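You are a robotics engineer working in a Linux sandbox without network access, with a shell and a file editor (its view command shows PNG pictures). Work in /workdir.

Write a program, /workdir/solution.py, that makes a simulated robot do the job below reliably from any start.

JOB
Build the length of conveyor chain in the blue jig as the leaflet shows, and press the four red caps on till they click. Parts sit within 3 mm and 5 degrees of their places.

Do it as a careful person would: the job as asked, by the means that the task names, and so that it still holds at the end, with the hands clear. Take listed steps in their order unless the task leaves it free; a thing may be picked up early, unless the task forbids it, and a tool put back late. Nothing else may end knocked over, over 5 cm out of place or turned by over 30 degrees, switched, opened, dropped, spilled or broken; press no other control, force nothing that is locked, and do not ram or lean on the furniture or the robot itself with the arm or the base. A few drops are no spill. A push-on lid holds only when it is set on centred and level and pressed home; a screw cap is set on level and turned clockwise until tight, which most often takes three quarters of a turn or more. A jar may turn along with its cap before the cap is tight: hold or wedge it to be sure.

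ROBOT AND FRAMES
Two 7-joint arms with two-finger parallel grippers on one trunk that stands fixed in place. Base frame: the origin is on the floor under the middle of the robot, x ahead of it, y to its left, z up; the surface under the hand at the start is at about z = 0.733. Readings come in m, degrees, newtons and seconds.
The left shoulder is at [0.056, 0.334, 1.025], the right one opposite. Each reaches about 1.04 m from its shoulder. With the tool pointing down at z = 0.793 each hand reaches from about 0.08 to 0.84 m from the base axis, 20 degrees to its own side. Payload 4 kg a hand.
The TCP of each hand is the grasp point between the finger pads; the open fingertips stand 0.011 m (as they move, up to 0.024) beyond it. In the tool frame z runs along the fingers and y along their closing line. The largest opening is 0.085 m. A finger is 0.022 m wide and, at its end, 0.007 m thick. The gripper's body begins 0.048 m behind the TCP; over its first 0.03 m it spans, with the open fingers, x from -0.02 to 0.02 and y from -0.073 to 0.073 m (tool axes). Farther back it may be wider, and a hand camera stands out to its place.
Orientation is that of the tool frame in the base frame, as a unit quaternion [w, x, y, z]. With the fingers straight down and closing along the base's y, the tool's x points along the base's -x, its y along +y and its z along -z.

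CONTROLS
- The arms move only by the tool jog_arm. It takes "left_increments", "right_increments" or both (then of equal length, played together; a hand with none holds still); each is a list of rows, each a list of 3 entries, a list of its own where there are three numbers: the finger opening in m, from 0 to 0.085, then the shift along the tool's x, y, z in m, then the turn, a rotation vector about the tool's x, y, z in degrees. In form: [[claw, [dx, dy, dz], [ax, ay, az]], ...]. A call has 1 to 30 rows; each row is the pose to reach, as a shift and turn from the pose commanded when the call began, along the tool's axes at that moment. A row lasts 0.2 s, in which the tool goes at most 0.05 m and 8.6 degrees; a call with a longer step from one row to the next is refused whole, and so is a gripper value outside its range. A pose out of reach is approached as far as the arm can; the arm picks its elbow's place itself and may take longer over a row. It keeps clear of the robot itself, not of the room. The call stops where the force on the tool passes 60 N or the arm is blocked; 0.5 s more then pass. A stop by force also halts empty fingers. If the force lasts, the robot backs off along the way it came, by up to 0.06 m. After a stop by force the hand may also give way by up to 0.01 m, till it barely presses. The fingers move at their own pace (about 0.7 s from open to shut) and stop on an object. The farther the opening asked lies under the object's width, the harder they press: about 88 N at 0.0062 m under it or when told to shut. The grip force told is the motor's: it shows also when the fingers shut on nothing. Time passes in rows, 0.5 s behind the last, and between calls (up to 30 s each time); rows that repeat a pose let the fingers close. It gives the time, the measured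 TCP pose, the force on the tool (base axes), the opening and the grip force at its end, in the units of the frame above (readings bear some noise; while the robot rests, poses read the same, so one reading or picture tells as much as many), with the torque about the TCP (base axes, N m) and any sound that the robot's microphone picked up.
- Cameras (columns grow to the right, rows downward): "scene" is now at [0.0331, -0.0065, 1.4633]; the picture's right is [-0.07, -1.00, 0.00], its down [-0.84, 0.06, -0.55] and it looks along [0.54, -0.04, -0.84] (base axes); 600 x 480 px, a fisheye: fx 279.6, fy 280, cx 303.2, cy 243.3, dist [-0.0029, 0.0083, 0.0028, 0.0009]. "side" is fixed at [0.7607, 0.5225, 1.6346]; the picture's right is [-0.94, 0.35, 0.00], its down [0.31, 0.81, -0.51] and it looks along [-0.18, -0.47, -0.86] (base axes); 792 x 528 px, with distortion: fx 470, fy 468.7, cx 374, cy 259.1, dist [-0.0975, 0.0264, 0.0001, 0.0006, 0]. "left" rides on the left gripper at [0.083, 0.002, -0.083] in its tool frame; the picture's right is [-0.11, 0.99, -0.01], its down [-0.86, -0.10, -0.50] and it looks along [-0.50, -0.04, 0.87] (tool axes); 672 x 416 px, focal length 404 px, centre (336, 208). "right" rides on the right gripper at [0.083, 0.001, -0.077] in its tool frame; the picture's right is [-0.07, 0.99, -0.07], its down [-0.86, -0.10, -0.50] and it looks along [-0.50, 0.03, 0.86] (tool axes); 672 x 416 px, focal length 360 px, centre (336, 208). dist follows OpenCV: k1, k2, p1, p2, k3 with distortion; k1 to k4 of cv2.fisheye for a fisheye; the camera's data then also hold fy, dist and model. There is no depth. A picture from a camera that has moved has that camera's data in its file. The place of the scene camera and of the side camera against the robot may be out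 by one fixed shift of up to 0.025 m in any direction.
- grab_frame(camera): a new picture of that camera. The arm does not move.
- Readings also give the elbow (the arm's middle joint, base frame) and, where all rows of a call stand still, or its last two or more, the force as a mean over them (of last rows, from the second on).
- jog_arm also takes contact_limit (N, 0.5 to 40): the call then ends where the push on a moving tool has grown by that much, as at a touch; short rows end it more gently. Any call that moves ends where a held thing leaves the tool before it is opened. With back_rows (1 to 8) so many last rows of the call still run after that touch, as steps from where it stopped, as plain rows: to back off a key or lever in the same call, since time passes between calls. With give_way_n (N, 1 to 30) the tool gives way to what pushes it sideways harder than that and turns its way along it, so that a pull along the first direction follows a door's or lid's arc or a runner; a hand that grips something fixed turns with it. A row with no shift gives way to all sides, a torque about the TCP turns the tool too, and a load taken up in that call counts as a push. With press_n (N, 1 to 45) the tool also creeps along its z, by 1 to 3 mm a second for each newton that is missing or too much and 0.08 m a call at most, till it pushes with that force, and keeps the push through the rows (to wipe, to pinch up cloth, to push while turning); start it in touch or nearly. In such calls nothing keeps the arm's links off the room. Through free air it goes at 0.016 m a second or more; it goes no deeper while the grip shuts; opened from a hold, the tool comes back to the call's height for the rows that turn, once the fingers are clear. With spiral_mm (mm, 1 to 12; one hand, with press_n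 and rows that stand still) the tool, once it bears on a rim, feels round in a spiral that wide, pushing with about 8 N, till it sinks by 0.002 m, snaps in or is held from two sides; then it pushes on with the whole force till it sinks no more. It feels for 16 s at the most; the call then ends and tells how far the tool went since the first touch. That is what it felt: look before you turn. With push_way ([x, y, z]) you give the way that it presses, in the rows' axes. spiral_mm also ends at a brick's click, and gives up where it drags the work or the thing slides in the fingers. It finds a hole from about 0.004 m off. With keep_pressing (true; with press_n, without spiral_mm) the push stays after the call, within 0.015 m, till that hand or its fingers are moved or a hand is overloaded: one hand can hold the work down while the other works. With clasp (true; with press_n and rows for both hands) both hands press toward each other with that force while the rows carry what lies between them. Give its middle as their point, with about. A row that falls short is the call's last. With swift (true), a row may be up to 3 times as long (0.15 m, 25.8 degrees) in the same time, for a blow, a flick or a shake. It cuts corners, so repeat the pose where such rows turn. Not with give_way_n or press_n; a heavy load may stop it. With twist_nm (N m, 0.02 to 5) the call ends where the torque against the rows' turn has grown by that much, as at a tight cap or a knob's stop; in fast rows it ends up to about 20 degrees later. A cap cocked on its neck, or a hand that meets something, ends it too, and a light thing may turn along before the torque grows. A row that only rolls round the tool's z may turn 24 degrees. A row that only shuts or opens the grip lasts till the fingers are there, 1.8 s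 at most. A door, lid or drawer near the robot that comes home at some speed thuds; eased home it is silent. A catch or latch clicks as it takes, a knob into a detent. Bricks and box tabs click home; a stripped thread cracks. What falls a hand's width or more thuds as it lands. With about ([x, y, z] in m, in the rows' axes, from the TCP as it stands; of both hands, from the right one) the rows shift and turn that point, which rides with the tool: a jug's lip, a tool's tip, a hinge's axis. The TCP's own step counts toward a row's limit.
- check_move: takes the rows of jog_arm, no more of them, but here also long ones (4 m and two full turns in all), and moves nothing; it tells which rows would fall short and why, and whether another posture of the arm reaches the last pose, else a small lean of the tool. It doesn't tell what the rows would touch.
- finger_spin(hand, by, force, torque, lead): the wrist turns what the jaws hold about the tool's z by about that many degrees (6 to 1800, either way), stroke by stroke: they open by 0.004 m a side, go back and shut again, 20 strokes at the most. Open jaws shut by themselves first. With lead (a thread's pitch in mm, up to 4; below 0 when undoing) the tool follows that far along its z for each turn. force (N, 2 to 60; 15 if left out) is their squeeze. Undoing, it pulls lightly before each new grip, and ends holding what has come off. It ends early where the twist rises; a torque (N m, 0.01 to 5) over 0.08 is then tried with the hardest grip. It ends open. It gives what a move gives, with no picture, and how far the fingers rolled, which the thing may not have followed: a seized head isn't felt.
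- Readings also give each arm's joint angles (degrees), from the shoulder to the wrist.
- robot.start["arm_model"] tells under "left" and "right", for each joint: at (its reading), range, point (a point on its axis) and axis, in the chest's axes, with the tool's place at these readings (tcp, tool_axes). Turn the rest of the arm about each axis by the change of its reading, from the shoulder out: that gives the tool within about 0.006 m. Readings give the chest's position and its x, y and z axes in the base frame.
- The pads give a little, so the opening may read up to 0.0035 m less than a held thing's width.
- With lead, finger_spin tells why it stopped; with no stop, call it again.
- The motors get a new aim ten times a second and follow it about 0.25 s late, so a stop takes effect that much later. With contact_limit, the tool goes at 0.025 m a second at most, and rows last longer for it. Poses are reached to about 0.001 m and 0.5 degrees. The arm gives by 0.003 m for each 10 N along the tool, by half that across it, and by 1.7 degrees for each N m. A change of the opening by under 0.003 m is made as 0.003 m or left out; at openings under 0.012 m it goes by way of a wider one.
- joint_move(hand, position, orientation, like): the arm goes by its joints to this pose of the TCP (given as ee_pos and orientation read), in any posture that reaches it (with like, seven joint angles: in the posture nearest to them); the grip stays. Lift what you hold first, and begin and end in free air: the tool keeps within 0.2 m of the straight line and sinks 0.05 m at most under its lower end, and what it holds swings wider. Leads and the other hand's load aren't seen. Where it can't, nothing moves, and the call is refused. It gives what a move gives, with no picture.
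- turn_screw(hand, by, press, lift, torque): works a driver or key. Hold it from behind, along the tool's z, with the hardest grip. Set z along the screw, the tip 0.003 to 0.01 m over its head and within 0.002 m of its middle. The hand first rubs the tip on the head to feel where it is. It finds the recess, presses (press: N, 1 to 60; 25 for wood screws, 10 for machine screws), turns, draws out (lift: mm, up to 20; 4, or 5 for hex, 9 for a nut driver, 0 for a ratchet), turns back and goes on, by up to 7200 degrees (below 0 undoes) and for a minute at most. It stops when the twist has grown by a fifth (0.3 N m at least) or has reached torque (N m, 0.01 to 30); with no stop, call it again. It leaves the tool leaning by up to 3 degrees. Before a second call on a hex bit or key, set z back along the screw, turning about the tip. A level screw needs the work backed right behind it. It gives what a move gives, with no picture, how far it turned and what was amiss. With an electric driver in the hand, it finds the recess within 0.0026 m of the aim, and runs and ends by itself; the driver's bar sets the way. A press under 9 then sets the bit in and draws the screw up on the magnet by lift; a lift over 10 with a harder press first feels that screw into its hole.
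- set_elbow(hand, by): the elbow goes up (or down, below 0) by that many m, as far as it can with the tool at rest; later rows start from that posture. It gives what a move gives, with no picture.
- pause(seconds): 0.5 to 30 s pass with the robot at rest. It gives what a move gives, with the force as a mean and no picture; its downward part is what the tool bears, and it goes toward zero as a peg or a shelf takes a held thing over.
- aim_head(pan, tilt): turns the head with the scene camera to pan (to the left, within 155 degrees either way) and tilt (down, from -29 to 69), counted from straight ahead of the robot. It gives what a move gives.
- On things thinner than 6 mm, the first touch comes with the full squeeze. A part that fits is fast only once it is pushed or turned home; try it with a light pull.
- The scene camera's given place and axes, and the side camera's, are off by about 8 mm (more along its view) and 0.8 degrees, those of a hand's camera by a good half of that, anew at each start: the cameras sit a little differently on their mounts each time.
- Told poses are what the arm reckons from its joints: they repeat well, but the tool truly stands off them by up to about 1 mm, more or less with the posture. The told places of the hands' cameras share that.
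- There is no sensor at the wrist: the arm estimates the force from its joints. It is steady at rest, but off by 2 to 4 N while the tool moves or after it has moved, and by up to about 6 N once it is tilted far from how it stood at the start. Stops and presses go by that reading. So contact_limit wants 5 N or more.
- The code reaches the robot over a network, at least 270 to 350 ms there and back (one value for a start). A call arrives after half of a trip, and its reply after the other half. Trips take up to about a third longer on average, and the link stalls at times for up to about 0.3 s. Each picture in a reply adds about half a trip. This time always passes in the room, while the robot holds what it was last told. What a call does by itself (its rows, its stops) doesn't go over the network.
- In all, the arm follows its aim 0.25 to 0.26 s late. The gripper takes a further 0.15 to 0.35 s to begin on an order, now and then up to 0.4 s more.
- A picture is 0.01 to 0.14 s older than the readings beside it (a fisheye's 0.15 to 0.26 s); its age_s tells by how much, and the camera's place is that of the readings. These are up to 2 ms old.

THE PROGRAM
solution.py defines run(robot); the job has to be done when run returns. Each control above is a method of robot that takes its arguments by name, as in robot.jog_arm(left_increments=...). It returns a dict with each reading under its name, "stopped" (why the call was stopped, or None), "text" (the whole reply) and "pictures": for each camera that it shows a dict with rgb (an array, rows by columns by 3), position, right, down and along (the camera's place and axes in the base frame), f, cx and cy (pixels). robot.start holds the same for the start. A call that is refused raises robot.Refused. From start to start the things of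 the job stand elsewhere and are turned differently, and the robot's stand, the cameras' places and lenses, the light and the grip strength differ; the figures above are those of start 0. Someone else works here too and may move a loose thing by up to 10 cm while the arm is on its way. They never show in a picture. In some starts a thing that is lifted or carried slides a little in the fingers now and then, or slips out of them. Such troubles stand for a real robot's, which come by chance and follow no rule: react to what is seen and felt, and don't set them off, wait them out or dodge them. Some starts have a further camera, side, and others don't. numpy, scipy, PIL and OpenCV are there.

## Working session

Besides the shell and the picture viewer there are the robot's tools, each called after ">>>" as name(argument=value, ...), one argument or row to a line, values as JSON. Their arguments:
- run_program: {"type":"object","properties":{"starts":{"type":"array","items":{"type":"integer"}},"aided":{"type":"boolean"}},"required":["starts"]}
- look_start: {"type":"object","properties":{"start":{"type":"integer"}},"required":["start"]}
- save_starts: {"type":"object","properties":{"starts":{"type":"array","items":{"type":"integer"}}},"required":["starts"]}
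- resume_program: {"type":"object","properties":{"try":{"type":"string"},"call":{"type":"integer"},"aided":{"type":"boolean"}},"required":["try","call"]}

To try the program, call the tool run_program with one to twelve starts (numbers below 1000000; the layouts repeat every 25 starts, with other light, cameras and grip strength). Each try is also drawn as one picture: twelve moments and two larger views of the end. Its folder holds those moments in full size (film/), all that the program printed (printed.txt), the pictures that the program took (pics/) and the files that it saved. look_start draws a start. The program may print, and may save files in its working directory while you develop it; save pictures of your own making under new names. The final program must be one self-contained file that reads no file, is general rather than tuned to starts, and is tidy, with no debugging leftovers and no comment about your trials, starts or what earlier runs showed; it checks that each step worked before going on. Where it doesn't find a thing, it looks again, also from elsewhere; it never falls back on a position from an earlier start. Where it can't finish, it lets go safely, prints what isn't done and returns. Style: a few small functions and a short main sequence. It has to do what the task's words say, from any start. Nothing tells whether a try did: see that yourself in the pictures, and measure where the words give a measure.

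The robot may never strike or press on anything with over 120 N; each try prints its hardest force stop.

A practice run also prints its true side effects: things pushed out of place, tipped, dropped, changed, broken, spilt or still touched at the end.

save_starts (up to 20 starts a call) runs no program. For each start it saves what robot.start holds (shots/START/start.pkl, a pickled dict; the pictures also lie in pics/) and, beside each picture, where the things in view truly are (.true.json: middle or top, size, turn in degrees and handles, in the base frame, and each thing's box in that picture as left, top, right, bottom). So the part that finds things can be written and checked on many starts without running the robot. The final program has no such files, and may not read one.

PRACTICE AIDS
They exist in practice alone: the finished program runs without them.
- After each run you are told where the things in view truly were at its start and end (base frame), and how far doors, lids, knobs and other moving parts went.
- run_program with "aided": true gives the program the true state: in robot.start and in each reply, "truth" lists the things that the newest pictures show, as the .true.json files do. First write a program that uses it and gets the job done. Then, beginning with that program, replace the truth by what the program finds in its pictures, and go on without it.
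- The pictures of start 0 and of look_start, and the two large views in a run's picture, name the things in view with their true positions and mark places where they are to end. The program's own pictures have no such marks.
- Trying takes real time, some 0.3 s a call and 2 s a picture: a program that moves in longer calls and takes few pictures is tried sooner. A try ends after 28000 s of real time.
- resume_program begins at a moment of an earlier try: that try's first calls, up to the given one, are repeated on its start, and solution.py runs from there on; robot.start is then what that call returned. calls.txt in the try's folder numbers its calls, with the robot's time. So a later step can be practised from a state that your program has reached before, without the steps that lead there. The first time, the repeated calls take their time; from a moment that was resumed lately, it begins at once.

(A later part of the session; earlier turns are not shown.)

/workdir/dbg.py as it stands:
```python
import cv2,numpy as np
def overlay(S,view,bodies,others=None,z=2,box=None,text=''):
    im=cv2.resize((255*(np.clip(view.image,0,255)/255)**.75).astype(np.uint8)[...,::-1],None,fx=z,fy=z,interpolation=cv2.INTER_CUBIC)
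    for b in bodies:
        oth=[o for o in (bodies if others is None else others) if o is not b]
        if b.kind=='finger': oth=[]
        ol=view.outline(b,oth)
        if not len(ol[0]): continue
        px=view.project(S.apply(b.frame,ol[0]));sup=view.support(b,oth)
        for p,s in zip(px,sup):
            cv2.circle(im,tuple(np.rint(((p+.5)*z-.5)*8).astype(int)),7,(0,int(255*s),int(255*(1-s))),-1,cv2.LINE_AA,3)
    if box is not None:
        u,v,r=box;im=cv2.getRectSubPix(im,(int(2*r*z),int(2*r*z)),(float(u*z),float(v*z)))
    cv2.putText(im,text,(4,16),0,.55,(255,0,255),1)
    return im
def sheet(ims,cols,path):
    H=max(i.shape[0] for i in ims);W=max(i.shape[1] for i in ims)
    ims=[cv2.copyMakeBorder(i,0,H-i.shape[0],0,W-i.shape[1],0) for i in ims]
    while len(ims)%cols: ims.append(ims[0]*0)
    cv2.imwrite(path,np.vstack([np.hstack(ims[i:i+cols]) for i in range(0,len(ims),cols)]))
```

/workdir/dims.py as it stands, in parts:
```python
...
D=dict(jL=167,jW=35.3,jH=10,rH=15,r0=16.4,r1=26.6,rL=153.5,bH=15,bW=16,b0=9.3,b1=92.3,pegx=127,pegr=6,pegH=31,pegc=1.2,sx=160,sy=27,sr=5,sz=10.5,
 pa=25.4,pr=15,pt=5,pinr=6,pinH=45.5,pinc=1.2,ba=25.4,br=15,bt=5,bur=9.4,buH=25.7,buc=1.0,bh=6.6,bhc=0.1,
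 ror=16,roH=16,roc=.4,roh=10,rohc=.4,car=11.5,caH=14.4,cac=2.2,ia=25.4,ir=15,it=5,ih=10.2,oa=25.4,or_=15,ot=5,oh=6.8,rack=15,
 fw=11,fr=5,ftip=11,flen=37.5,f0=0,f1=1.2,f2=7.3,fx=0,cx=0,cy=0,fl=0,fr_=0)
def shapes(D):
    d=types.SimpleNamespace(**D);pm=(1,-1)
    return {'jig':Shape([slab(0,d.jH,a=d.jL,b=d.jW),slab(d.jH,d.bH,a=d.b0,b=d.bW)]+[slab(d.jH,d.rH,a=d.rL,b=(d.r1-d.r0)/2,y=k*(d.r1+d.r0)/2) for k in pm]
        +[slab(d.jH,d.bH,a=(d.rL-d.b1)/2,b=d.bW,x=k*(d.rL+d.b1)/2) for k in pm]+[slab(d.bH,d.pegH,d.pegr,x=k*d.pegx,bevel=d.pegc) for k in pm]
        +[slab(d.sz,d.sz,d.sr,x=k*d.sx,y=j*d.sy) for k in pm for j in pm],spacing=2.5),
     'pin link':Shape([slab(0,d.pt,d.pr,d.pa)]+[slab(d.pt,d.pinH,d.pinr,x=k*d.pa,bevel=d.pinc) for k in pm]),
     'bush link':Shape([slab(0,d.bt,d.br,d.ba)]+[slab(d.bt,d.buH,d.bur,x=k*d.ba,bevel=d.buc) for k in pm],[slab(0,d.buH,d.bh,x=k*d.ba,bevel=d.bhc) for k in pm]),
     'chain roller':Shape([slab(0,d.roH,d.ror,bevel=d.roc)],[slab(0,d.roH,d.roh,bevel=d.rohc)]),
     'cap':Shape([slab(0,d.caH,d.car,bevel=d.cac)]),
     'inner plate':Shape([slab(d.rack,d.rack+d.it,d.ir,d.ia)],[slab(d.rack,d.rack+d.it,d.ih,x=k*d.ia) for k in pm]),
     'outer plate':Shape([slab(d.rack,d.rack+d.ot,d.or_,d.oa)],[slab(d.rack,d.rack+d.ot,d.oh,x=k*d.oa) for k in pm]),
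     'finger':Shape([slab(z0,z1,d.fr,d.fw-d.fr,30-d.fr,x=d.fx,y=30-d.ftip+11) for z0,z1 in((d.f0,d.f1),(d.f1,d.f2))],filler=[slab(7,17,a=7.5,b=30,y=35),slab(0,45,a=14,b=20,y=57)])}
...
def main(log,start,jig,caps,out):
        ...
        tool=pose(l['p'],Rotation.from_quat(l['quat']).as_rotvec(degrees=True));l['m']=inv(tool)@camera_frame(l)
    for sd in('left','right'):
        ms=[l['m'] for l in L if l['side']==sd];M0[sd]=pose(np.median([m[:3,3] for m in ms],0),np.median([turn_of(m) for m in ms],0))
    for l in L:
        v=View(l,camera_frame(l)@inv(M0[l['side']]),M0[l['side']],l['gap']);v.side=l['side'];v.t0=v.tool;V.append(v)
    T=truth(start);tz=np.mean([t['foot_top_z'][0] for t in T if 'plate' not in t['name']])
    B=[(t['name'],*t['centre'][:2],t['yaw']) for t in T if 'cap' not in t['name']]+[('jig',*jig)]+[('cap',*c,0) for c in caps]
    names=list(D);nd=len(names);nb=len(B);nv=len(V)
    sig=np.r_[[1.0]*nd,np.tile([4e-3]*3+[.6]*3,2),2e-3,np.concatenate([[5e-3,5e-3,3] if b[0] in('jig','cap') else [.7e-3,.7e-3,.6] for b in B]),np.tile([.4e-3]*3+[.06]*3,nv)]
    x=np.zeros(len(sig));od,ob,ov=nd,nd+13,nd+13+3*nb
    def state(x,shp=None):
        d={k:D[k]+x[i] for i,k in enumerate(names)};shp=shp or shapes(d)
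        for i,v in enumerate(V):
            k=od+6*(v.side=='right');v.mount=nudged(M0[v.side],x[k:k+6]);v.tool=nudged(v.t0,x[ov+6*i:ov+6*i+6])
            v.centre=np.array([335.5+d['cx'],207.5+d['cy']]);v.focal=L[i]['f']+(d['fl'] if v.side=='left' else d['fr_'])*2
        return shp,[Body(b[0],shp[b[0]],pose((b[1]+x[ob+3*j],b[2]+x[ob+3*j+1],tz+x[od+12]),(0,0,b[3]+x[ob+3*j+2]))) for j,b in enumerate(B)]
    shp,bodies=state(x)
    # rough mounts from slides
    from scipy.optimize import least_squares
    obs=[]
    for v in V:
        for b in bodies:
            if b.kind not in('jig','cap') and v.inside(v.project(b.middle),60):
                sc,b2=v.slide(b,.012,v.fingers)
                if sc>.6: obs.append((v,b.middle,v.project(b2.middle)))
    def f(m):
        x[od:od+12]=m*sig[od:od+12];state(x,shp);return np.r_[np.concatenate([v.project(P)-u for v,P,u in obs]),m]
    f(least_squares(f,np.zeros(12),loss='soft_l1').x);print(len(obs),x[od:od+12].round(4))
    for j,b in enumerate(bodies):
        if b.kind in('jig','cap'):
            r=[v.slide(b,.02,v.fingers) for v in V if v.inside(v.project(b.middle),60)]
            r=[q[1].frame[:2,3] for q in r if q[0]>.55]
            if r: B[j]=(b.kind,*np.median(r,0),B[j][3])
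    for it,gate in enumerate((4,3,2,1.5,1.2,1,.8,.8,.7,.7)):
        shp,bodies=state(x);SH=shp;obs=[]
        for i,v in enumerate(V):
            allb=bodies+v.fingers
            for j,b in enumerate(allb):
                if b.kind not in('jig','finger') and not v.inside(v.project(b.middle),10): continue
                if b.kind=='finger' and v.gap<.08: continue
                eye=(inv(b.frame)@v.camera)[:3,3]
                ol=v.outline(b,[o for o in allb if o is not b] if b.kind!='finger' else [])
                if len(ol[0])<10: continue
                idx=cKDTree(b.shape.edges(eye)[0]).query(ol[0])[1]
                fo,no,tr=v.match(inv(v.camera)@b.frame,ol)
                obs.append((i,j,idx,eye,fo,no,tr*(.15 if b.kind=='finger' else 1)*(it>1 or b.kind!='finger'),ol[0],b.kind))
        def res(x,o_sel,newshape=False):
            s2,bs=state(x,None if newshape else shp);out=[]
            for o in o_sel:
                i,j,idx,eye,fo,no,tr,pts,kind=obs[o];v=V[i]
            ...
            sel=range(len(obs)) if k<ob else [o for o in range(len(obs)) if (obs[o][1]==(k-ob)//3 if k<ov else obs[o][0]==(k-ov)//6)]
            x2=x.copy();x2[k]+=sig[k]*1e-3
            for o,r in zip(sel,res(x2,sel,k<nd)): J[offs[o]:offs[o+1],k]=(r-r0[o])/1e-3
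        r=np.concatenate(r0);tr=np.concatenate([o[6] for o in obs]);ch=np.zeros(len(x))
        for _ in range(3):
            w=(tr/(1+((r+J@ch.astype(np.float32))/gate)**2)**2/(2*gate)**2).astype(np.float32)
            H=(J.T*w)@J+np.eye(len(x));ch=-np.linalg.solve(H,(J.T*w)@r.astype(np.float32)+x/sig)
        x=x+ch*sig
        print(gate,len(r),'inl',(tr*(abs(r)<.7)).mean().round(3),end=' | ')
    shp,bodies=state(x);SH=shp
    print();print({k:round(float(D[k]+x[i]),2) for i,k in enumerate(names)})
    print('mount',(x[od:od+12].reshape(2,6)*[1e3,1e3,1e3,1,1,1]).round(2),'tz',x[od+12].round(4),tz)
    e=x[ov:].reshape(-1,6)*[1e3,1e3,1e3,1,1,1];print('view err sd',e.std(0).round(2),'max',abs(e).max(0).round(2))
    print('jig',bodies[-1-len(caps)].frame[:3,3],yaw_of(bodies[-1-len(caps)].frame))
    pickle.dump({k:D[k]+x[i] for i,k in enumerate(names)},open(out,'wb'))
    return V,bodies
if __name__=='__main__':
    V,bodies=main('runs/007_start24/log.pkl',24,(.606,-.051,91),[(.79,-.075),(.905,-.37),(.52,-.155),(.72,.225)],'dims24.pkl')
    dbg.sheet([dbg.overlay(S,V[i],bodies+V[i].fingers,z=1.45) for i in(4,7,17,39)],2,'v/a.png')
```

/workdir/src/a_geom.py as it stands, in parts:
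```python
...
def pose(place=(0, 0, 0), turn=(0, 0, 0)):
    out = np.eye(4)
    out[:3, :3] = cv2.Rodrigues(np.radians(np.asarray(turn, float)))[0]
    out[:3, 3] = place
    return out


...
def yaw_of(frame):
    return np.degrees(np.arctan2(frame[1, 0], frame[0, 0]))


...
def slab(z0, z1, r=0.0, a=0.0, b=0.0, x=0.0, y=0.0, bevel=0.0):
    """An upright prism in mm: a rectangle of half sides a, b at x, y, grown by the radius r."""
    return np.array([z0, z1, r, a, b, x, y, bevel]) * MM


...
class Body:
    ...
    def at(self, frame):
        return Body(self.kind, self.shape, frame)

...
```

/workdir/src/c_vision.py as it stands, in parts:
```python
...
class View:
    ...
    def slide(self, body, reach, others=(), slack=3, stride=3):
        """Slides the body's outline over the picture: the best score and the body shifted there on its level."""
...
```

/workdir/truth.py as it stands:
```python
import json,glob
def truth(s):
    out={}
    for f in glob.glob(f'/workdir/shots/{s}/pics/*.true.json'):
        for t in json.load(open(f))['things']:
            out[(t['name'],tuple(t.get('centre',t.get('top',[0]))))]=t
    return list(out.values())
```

```bash
cd /workdir
python3 - <<'E'
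s=open('dims.py').read()
a=s.index('D=dict(');b=s.index('def shapes')
s=s[:a]+'''D=dict(jL=167.4,jW=35.7,jH=15.6,rH=20.7,r0=15.75,r1=25.9,rL=152.1,bH=19.8,bW=15.9,b0=9.6,b1=91.8,pegx=127,pegr=5.9,pegH=38,pegc=1.3,sx=159.3,sy=27.6,sr=5,sz=16.2,jz=.6,
 pa=25.4,pr=14.8,pt=4.7,pinr=6,pinH=45.1,pinc=1.3,ba=25.4,br=14.9,bt=4.8,bur=9.4,buH=25.7,buc=.7,bh=6.45,bhc=0.0,
 ror=15.8,roH=16,roc=.3,roh=10,rohc=.4,car=11.3,caH=14.3,cac=2.2,ia=25.4,ir=14.9,it=4.4,ih=10.,oa=25.4,or_=14.9,ot=4.4,oh=6.4,rack=15,z0=.4,cz=.3)
SC=float(os.environ.get('SC',1));D={k:v*SC for k,v in D.items()};D['rack']=15.3
D.update(fw=11,fr=5,ftip=11,f0=0,f1=1.6,f2=6.7,fx=0,cx=0,cy=0)
'''+s[b:]
s=s.replace("slab(0,d.jH","slab(d.jz,d.jH").replace("slab(0,d.pt","slab(d.z0,d.pt").replace("slab(0,d.bt","slab(d.z0,d.bt").replace("slab(0,d.roH","slab(d.z0,d.roH").replace("slab(0,d.caH","slab(d.cz,d.caH")
s=s.replace("+(d['fl'] if v.side=='left' else d['fr_'])*2","").replace("2),2e-3,","2),.03e-3,")
s=s.replace("v.slide(b,.012,v.fingers)","v.slide(b,.012)").replace("v.slide(b,.02,v.fingers)","v.slide(b,.035)").replace("[o for o in allb if o is not b]","[o for o in bodies if o is not b]")
s=s.replace("round(float(D[k]+x[i]),2) for","round(float(D[k]+x[i])/(SC if i<names.index('fw') and k!='rack' else 1),2) for")
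s=s.replace("""    for it,gate in""","""    shp,bodies=state(x);j=[b.kind for b in bodies].index('jig');v=[v for v,l in zip(V,L) if l['tag']=='jig'][0]
    b=max((v.slide(bodies[j].at(bodies[j].frame@pose(turn=(0,0,a))),.035) for a in range(-6,7)),key=lambda r:r[0])[1];B[j]=('jig',*b.frame[:2,3],yaw_of(b.frame))
    for it,gate in""").replace("print(gate,len(r),'inl',(tr*(abs(r)<.7)).mean().round(3),end=' | ')","pass")
s=s[:s.index("if __name__")]+'''if __name__=='__main__':
    st=int(sys.argv[1])
    a={24:('runs/007_start24/log.pkl',24,(.606,-.045,91),[(.79,-.075),(.905,-.37),(.52,-.155),(.72,.225)]),9:('runs/008_start9/log.pkl',9,(.607,-.135,81),[]),3:('runs/008_start3/log.pkl',3,(.567,-.058,96),[])}[st]
    V,bodies=main(*a,f'dims{st}.pkl')
    pickle.dump([(v.tool,v.mount) for v in V],open(f'cal{st}.pkl','wb'))
    dbg.sheet([dbg.overlay(S,V[i],bodies+V[i].fingers,z=1) for i in(0,1,2,3,7,8)],3,f'v/d{st}.png')
'''
open('dims.py','w').write(s)
E
export OMP_NUM_THREADS=1; (SC=.991 python3 dims.py 24 > o24.txt &  (SC=1.075 python3 dims.py 9 > o9.txt; SC=.93 python3 dims.py 3 > o3.txt); wait); python3 - <<'E'
ds=[eval([l for l in open(f'/workdir/o{s}.txt') if l[0]=='{'][0]) for s in(3,24,9)]
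print(' | '.join(k+' '+' '.join(str(d[k]) for d in ds) for k in ds[0]))
E
tail -qn3 o3.txt o24.txt o9.txt
```

```text
jL 167.99 167.34 167.53 | jW 35.87 35.7 35.71 | jH 15.6 15.78 15.71 | rH 20.82 21.06 21.0 | r0 15.31 15.49 15.41 | r1 26.04 25.97 26.0 | rL 152.36 151.85 152.08 | bH 21.07 21.1 21.11 | bW 15.37 15.48 15.41 | b0 8.62 8.67 8.69 | b1 92.0 91.7 91.86 | pegx 127.26 126.87 127.01 | pegr 6.02 5.99 6.05 | pegH 39.18 39.09 39.08 | pegc 1.36 1.46 1.44 | sx 160.42 159.89 160.06 | sy 27.09 26.99 27.01 | sr 4.73 4.8 4.86 | sz 17.32 17.36 17.25 | jz 0.81 0.7 0.65 | pa 25.41 25.34 25.36 | pr 14.71 14.58 14.76 | pt 4.9 5.05 5.03 | pinr 5.9 5.92 5.97 | pinH 45.35 45.63 45.51 | pinc 1.32 1.4 1.39 | ba 25.38 25.31 25.35 | br 14.92 14.9 14.76 | bt 4.19 4.75 4.8 | bur 9.29 9.39 8.98 | buH 25.23 25.69 25.77 | buc 0.27 0.68 0.05 | bh 6.56 6.8 6.92 | bhc -0.23 -0.43 -0.64 | ror 15.83 15.7 15.67 | roH 15.85 16.1 16.11 | roc 0.29 0.26 0.14 | roh 10.27 10.05 10.26 | rohc 0.12 0.45 -0.01 | car 11.3 11.25 11.3 | caH 14.3 14.12 14.3 | cac 2.2 2.22 2.2 | ia 25.35 25.36 25.4 | ir 14.93 14.88 14.79 | it 4.3 4.42 4.47 | ih 9.94 9.93 9.91 | oa 25.48 25.33 25.41 | or_ 14.85 14.87 14.96 | ot 3.98 4.41 3.83 | oh 6.36 6.34 6.29 | rack 14.53 14.54 14.86 | z0 0.01 0.63 0.35 | cz 0.3 0.17 0.3 | fw 10.94 10.92 10.93 | fr 4.98 4.85 5.08 | ftip 11.27 11.12 11.36 | f0 0.07 0.05 0.23 | f1 1.52 1.6 1.69 | f2 6.64 6.68 6.85 | fx -0.02 -0.02 0.05 | cx -0.12 0.03 -0.21 | cy 0.04 0.03 -0.51
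 [-0.26 -1.98 -3.93 -0.03  0.29 -0.24]] tz 0.0 0.731
view err sd [0.15 0.1  0.16 0.01 0.02 0.02] max [0.33 0.22 0.4  0.04 0.05 0.03]
jig [ 0.58428671 -0.04079685  0.73100145] 96.52611154603129
 [-1.42 -5.2  -1.01 -0.13 -0.27  0.36]] tz 0.0 0.7392727272727272
view err sd [0.15 0.15 0.17 0.02 0.01 0.02] max [0.31 0.42 0.4  0.04 0.03 0.04]
jig [ 0.60567682 -0.0451718   0.73927692] 90.64086274530045
 [-2.54 -0.43  7.19 -0.08  0.   -0.2 ]] tz 0.0 0.7300000000000001
view err sd [0.25 0.24 0.24 0.02 0.02 0.06] max [0.81 0.64 0.53 0.04 0.05 0.17]
jig [ 0.59713417 -0.09723661  0.7300046 ] 82.13719095637941
```

View /workdir/v/d9.png

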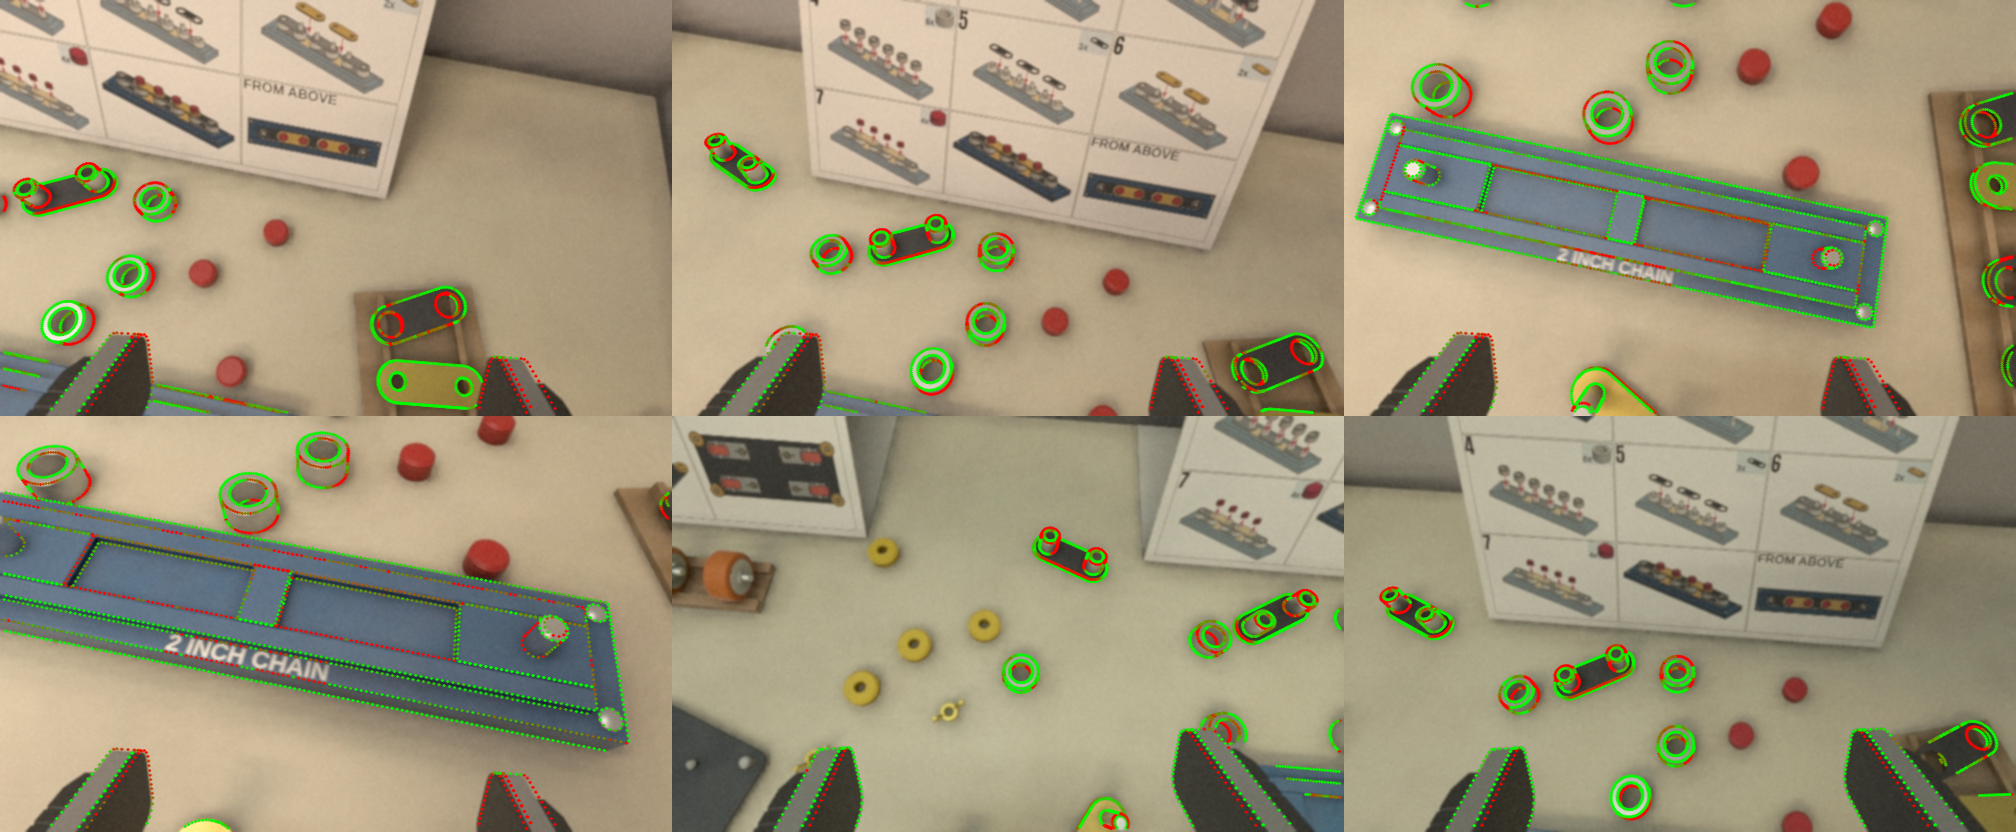

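```bash
cd /workdir && ls && wc src/* && cat src/a_geom.py
```

```text
base_explore.py
cal24.pkl
cal3.pkl
cal9.pkl
cam0.py
dbg.py
dims.py
dims24.pkl
dims3.pkl
dims9.pkl
mont.py
o24.txt
o3.txt
o9.txt
pics
runs
shots
solution.py
src
start0
truth.py
v
  157   870  6428 src/a_geom.py
  182  1124  9530 src/c_vision.py
  138   892  7360 src/d_arm.py
  477  2886 23318 total
"""Builds the conveyor chain in the blue jig and presses the four caps on."""
import itertools

import cv2
import numpy as np
from numpy.linalg import inv, norm
from scipy.spatial import cKDTree
from scipy.spatial.transform import Rotation

MM = 0.001
UP = np.array([0.0, 0.0, 1.0])


class Trouble(Exception):
    """A step did not work."""


# ---------------------------------------------------------------- poses (4 x 4, metres and degrees)

def pose(place=(0, 0, 0), turn=(0, 0, 0)):
    out = np.eye(4)
    out[:3, :3] = cv2.Rodrigues(np.radians(np.asarray(turn, float)))[0]
    out[:3, 3] = place
    return out


def apply(frame, points):
    return np.asarray(points) @ frame[:3, :3].T + frame[:3, 3]


def nudged(frame, step):
    """The frame shifted and turned about its own origin, along the parent's axes."""
    out = pose(turn=step[3:6]) @ frame
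    out[:3, 3] = frame[:3, 3] + step[:3]
    return out


def raised(frame, height):
    return pose(UP * height) @ frame


def turn_of(frame):
    return Rotation.from_matrix(frame[:3, :3]).as_rotvec(degrees=True)


def yaw_of(frame):
    return np.degrees(np.arctan2(frame[1, 0], frame[0, 0]))


def tilt_of(frame):
    return np.degrees(np.arccos(np.clip(frame[2, 2], -1, 1)))


def unit(vectors):
    return vectors / (norm(vectors, axis=-1, keepdims=True) + 1e-12)


def grid(*axes):
    return np.array(list(itertools.product(*axes)), float)


# ---------------------------------------------------------------- shapes

def slab(z0, z1, r=0.0, a=0.0, b=0.0, x=0.0, y=0.0, bevel=0.0):
    """An upright prism in mm: a rectangle of half sides a, b at x, y, grown by the radius r."""
    return np.array([z0, z1, r, a, b, x, y, bevel]) * MM


def ring(z, r, a, b, x, y, spacing):
    """Points and tangents round a slab's outline at the height z."""
    points, tangents = [], []
    corners = np.array([(a, b), (-a, b), (-a, -b), (a, -b)]) + (x, y)
    for k, (corner, following) in enumerate(zip(corners, np.roll(corners, -1, 0))):
        on_arc, on_side = (round(length / spacing) for length in (r * np.pi / 2, norm(following - corner)))
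        angles = np.pi / 2 * (k + np.r_[(np.arange(on_arc) + 0.5) / max(on_arc, 1), np.ones(on_side)])
        shares = np.r_[np.zeros(on_arc), (np.arange(on_side) + 0.5) / max(on_side, 1)]
        flat = corner + np.outer(shares, following - corner) + r * np.c_[np.cos(angles), np.sin(angles)]
        points.append(np.c_[flat, np.full(len(flat), z)])
        tangents.append(np.c_[-np.sin(angles), np.cos(angles), 0 * angles])
    return np.vstack(points), np.vstack(tangents)


class Shape:
    """Slabs with round holes. Filler slabs hide and obstruct, but their edges are not looked for."""

    def __init__(self, slabs, holes=(), filler=(), scale=1.0, spacing=1.5):
        self.slabs, self.holes, self.filler = ([s * scale for s in group] for group in (slabs, holes, filler))
        self.spacing = spacing * MM * scale
        rims = []
        for z0, z1, r, a, b, x, y, bevel in self.slabs:
            rims += [(z0, r, a, b, x, y), (z1, r - bevel, a, b, x, y)] if z1 > z0 else [(z0, r, a, b, x, y)]
            rims += [(z1 - bevel, r, a, b, x, y)] * (bevel > 0.9 * MM * scale).item()
        for z0, z1, r, a, b, x, y, bevel in self.holes:
            rims += [(z0, r, a, b, x, y), (z1, r + bevel, a, b, x, y)]
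        self.points, self.tangents = map(np.vstack, zip(*(ring(*rim, self.spacing) for rim in rims)))
        z0, z1, r, a, b, x, y, _ = np.transpose(self.slabs + self.filler)
        self.low = np.min([x - a - r, y - b - r, z0], axis=1)
        self.high = np.max([x + a + r, y + b + r, z1], axis=1)

    def distance(self, points, horizon):
        """Signed distance of points from the solid, cut off at the horizon."""
        out = np.full(points.shape[:-1], float(horizon))
        near = np.all((points > self.low - horizon) & (points < self.high + horizon), axis=-1)
        px, py, pz = points[near].T
        best = out[near]
        for z0, z1, r, a, b, x, y, bevel in self.slabs + self.filler:
            dx, dy = abs(px - x) - a, abs(py - y) - b
            side = np.hypot(np.maximum(dx, 0), np.maximum(dy, 0)) + np.minimum(np.maximum(dx, dy), 0) - r
            best = np.minimum(best, np.max([side, z0 - pz, pz - z1, (side + pz - z1 + bevel) * 0.707], axis=0))
        for _, _, r, _, _, x, y, _ in self.holes:
            best = np.maximum(best, np.minimum(r - np.hypot(px - x, py - y), horizon))
        out[near] = best
        return out

    def edges(self, eye):
        """Rim points, and points where round walls turn away from the eye, with their tangents."""
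        points, tangents = [self.points], [self.tangents]
        for z0, z1, r, a, b, x, y, bevel in self.slabs:
            heights = np.arange(z0 + self.spacing / 2, z1 - bevel, self.spacing)
            for cx, cy in dict.fromkeys([(a, b), (-a, b), (-a, -b), (a, -b)] if r else []):
                dx, dy = eye[0] - x - cx, eye[1] - y - cy
                for sign in (1, -1) if np.hypot(dx, dy) > r else ():
                    angle = np.arctan2(dy, dx) + sign * np.arccos(r / np.hypot(dx, dy))
                    ox, oy = r * np.cos(angle), r * np.sin(angle)
                    if ox * cx >= 0 and oy * cy >= 0:
                        points.append(np.outer(heights, UP) + (x + cx + ox, y + cy + oy, 0))
                        tangents.append(np.tile(UP, (len(heights), 1)))
        return np.vstack(points), np.vstack(tangents)


class Body:
    def __init__(self, kind, shape, frame):
        self.kind, self.shape, self.frame = kind, shape, frame

    @property
    def middle(self):
        return apply(self.frame, (self.shape.low + self.shape.high) / 2)

    def at(self, frame):
        return Body(self.kind, self.shape, frame)

    def distance(self, points, horizon=0.01):
        return self.shape.distance(apply(inv(self.frame), points), horizon)


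def clearance(points, bodies, horizon=0.01):
    """Distance of each point from the nearest of the bodies, cut off at the horizon."""
    out = np.full(points.shape[:-1], float(horizon))
    flat = points.reshape(-1, 3)
    low, high = flat.min(0, initial=np.inf), flat.max(0, initial=-np.inf)
    for body in bodies:
        middle = body.middle
        if norm(middle - np.clip(middle, low, high)) < norm(body.shape.high - body.shape.low) / 2 + horizon:
            out = np.minimum(out, body.distance(points, horizon))
    return out
```

```bash
cd /workdir && cat src/c_vision.py
```

```text
# ---------------------------------------------------------------- pictures

SIGHT_STEPS = np.r_[0.7, 1.5, np.arange(3, 50, 2.5), np.arange(52, 110, 4)] * MM
BINS = 12


def camera_frame(picture):
    axes = np.transpose([picture["right"], picture["down"], picture["along"]])
    return pose(picture["position"], Rotation.from_matrix(axes).as_rotvec(degrees=True))


def find_edges(image):
    """Edge points to a fraction of a pixel, the angles of their normals, and their strengths (0 to 1)."""
    gx, gy = cv2.Sobel(image, -1, 1, 0) / 8, cv2.Sobel(image, -1, 0, 1) / 8
    xx, yy, xy = (gx * gx).mean(2), (gy * gy).mean(2), (gx * gy).mean(2)
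    angle, size = np.arctan2(2 * xy, xx - yy) / 2, np.sqrt(np.hypot(2 * xy, xx - yy))
    v, u = np.indices(size.shape, np.float32)
    nu, nv = np.cos(angle), np.sin(angle)
    ahead, behind = (cv2.remap(size, u + k * nu, v + k * nv, cv2.INTER_LINEAR) for k in (1, -1))
    floor = max(0.8, 3.2 * np.quantile(size, 0.4))
    peak = (size > floor) & (size >= ahead) & (size > behind)
    peak[:2] = peak[-2:] = peak[:, :2] = peak[:, -2:] = False
    _, labels, stats, _ = cv2.connectedComponentsWithStats(peak.astype(np.uint8))
    peak &= stats[labels, cv2.CC_STAT_AREA] >= 5
    shift = (ahead - behind)[peak] / (2 * (2 * size - ahead - behind)[peak])
    places = np.c_[u[peak] + shift * nu[peak], v[peak] + shift * nv[peak]]
    return places, angle[peak], np.minimum(size[peak] / (2.5 * floor), 1)


def with_direction(places, angles, weight):
    return np.c_[places, weight * np.cos(2 * angles), weight * np.sin(2 * angles)]


class View:
    """A hand camera's picture with its edges, and where the tool and the camera stood."""

    def __init__(self, picture, tool, mount, gap):
        self.tool, self.mount, self.gap = tool, mount, gap
        self.focal, self.centre = picture["f"], np.array([picture["cx"], picture["cy"]]) - 0.5
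        self.image = cv2.GaussianBlur(np.asarray(picture["rgb"], np.float32), (0, 0), 0.8)
        self.size = np.array(self.image.shape[1::-1])
        self.places, self.angles, self.strengths = find_edges(self.image)
        self.tree = cKDTree(with_direction(self.places, self.angles, 4))
        self.fields = {}

    @property
    def camera(self):
        return self.tool @ self.mount

    @property
    def fingers(self):
        return fingers_at(self.tool, self.gap)

    def pixels(self, seen):
        return self.focal * seen[..., :2] / np.maximum(seen[..., 2:], 0.01) + self.centre

    def project(self, points):
        return self.pixels(apply(inv(self.camera), points))

    def inside(self, pixels, margin=3):
        return np.all((pixels >= margin) & (pixels < self.size - 1 - margin), axis=-1)

    def on_level(self, pixels, height):
        """Where the rays through the pixels meet the level plane at that height."""
        slopes = (np.atleast_2d(pixels) - self.centre) / self.focal
        rays = np.c_[slopes, np.ones(len(slopes))] @ self.camera[:3, :3].T
        eye = self.camera[:3, 3]
        return eye + rays * (height - eye[2]) / np.minimum(rays[:, 2:], -0.05)

    def hidden(self, points, bodies, margin=-0.1 * MM, steps=SIGHT_STEPS):
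        rays = points[:, None] + unit(self.camera[:3, 3] - points)[:, None] * steps[:, None]
        return (clearance(rays, bodies, 2 * MM) < margin).any(1)

    def behind_fingers(self, points):
        eye = self.camera[:3, 3]
        rays = points - eye
        return self.hidden(eye + unit(rays) * np.minimum(norm(rays, axis=1), 0.17)[:, None], self.fingers, 0.7 * MM)

    def outline(self, body, others=(), stride=1, margin=3):
        """The body's edge points that this view should show, in its own frame, with their tangents."""
        local, tangents = (a[::stride] for a in body.shape.edges((inv(body.frame) @ self.camera)[:3, 3]))
        points = apply(body.frame, local)
        keep = self.inside(self.project(points), margin)
        keep[keep] = ~self.hidden(points[keep], [body], steps=SIGHT_STEPS[:21])
        keep[keep] = ~self.hidden(points[keep], others)
        if body.kind != "finger" and margin > 0:
            keep[keep] = ~self.behind_fingers(points[keep])
        return local[keep], tangents[keep]

    def drawn(self, seen_frame, outline):
        """Pixels and normal angles of an outline whose frame is given in the camera's axes."""
        local, tangents = outline
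        pixels = self.pixels(apply(seen_frame, local))
        along = self.pixels(apply(seen_frame, local + 0.1 * MM * tangents)) - pixels
        return pixels, np.arctan2(along[:, 0], -along[:, 1])

    def match(self, seen_frame, outline):
        """For each outline point: the nearest like edge point, the normal, and how far the match is trusted."""
        pixels, angles = self.drawn(seen_frame, outline)
        nearest = self.tree.query(with_direction(pixels, angles, 4))[1]
        normals = np.c_[np.cos(angles), np.sin(angles)]
        offsets = self.places[nearest] - pixels
        aside = offsets[:, 0] * normals[:, 1] - offsets[:, 1] * normals[:, 0]
        alike = (abs(np.sin(self.angles[nearest] - angles)) < 0.4) & (abs(aside) < 1.5 + 0.3 * norm(offsets, axis=1))
        return self.places[nearest], normals, self.strengths[nearest] * alike

    def support(self, body, others=()):
        """For each edge point of the body that should show, how well it does (0 to 1)."""
        outline, seen = self.outline(body, others), inv(self.camera) @ body.frame
        found, normals, trust = self.match(seen, outline)
        miss = ((self.drawn(seen, outline)[0] - found) * normals).sum(1)
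        return trust * np.exp(-(miss / 1.3) ** 2)

    def field(self, slack):
        """For each edge direction, a map that is high within `slack` pixels of such an edge."""
        if slack not in self.fields:
            maps = []
            for k in range(BINS):
                like = (abs(np.sin(self.angles - k * np.pi / BINS)) < 0.3) & (self.strengths > 0.5)
                blank = np.ones(self.size[::-1], np.uint8)
                blank[tuple(np.rint(self.places[like, ::-1].T).astype(int))] = 0
                maps.append(np.exp(-np.minimum(cv2.distanceTransform(blank, cv2.DIST_L2, 3) / slack, 5) ** 2))
            self.fields[slack] = np.pad(maps, ((0, 0), (1, 1), (1, 1)))
        return self.fields[slack]

    def slide(self, body, reach, others=(), slack=3, stride=3):
        """Slides the body's outline over the picture: the best score and the body shifted there on its level."""
        outline = self.outline(body, others, stride)
        if len(outline[0]) < 10:
            return 0.0, body
        pixels, angles = self.drawn(inv(self.camera) @ body.frame, outline)
        step = max(1, round(slack * 0.6))
        count = int(reach * self.focal / apply(inv(self.camera), body.middle)[2] / step) + 1
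        shifts = np.arange(-count, count + 1) * step
        u, v = (np.clip(np.rint(pixels[:, k, None]).astype(int) + shifts + 1, 0, self.size[k] + 1) for k in (0, 1))
        bins = np.rint(angles * BINS / np.pi).astype(int) % BINS
        scores = self.field(slack)[bins[:, None, None], v[:, :, None], u[:, None, :]].mean(0)
        row, column = np.unravel_index(scores.argmax(), scores.shape)
        anchor = apply(body.frame, outline[0].mean(0))
        goal = self.on_level(self.project(anchor) + shifts[[column, row]], anchor[2])[0]
        return float(scores[row, column]), body.at(pose(goal - anchor) @ body.frame)


def adjust(sightings, seen_frames, spread, gates=(5, 3.5, 2.5, 1.8, 1.3, 1.0, 1.0), start=None):
    """Finds the parameters at which outlines meet the pictures' edges.

    sightings: (view, outline) pairs. seen_frames(parameters): each outline's frame in its camera's axes.
    spread: how far each parameter is expected to be from zero.
    """
    spread = np.asarray(spread, float)
    free = np.flatnonzero(spread)
    values = np.zeros(len(spread)) if start is None else start.copy()
    for gate in gates:
        matches = [view.match(frame, outline) for (view, outline), frame in zip(sightings, seen_frames(values))]

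        def misses(trial):
            return np.concatenate([((view.pixels(apply(frame, outline[0])) - found) * normals).sum(1)
                                   for (view, outline), frame, (found, normals, _)
                                   in zip(sightings, seen_frames(trial), matches)])

        miss = misses(values)
        slopes = np.transpose([(misses(values + 0.01 * step) - miss) / 0.01 for step in np.diag(spread)[free]])
        trust, change = np.concatenate([m[2] for m in matches]), np.zeros(len(free))
        for _ in range(3):
            weights = trust / (1 + ((miss + slopes @ change) / gate) ** 2) ** 2 / (2 * gate) ** 2
            change = -np.linalg.solve(slopes.T * weights @ slopes + np.eye(len(free)),
                                      slopes.T * weights @ miss + values[free] / spread[free])
        values[free] += change * spread[free]
    return values


def fitted(view, body, spread, others=()):
    """The body at the pose that suits the picture best; spread is in mm and degrees along its own axes."""
    spread = np.multiply(spread, [MM, MM, MM, 1, 1, 1])
    seen, values, result = inv(view.camera) @ body.frame, None, body
    for gates in ((4, 3, 2.2, 1.6), (1.3, 1.0, 1.0)):
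        values = adjust([(view, view.outline(result, others))], lambda x: [seen @ pose(x[:3], x[3:])],
                        spread, gates, values)
        result = body.at(body.frame @ pose(values[:3], values[3:]))
    return result
```

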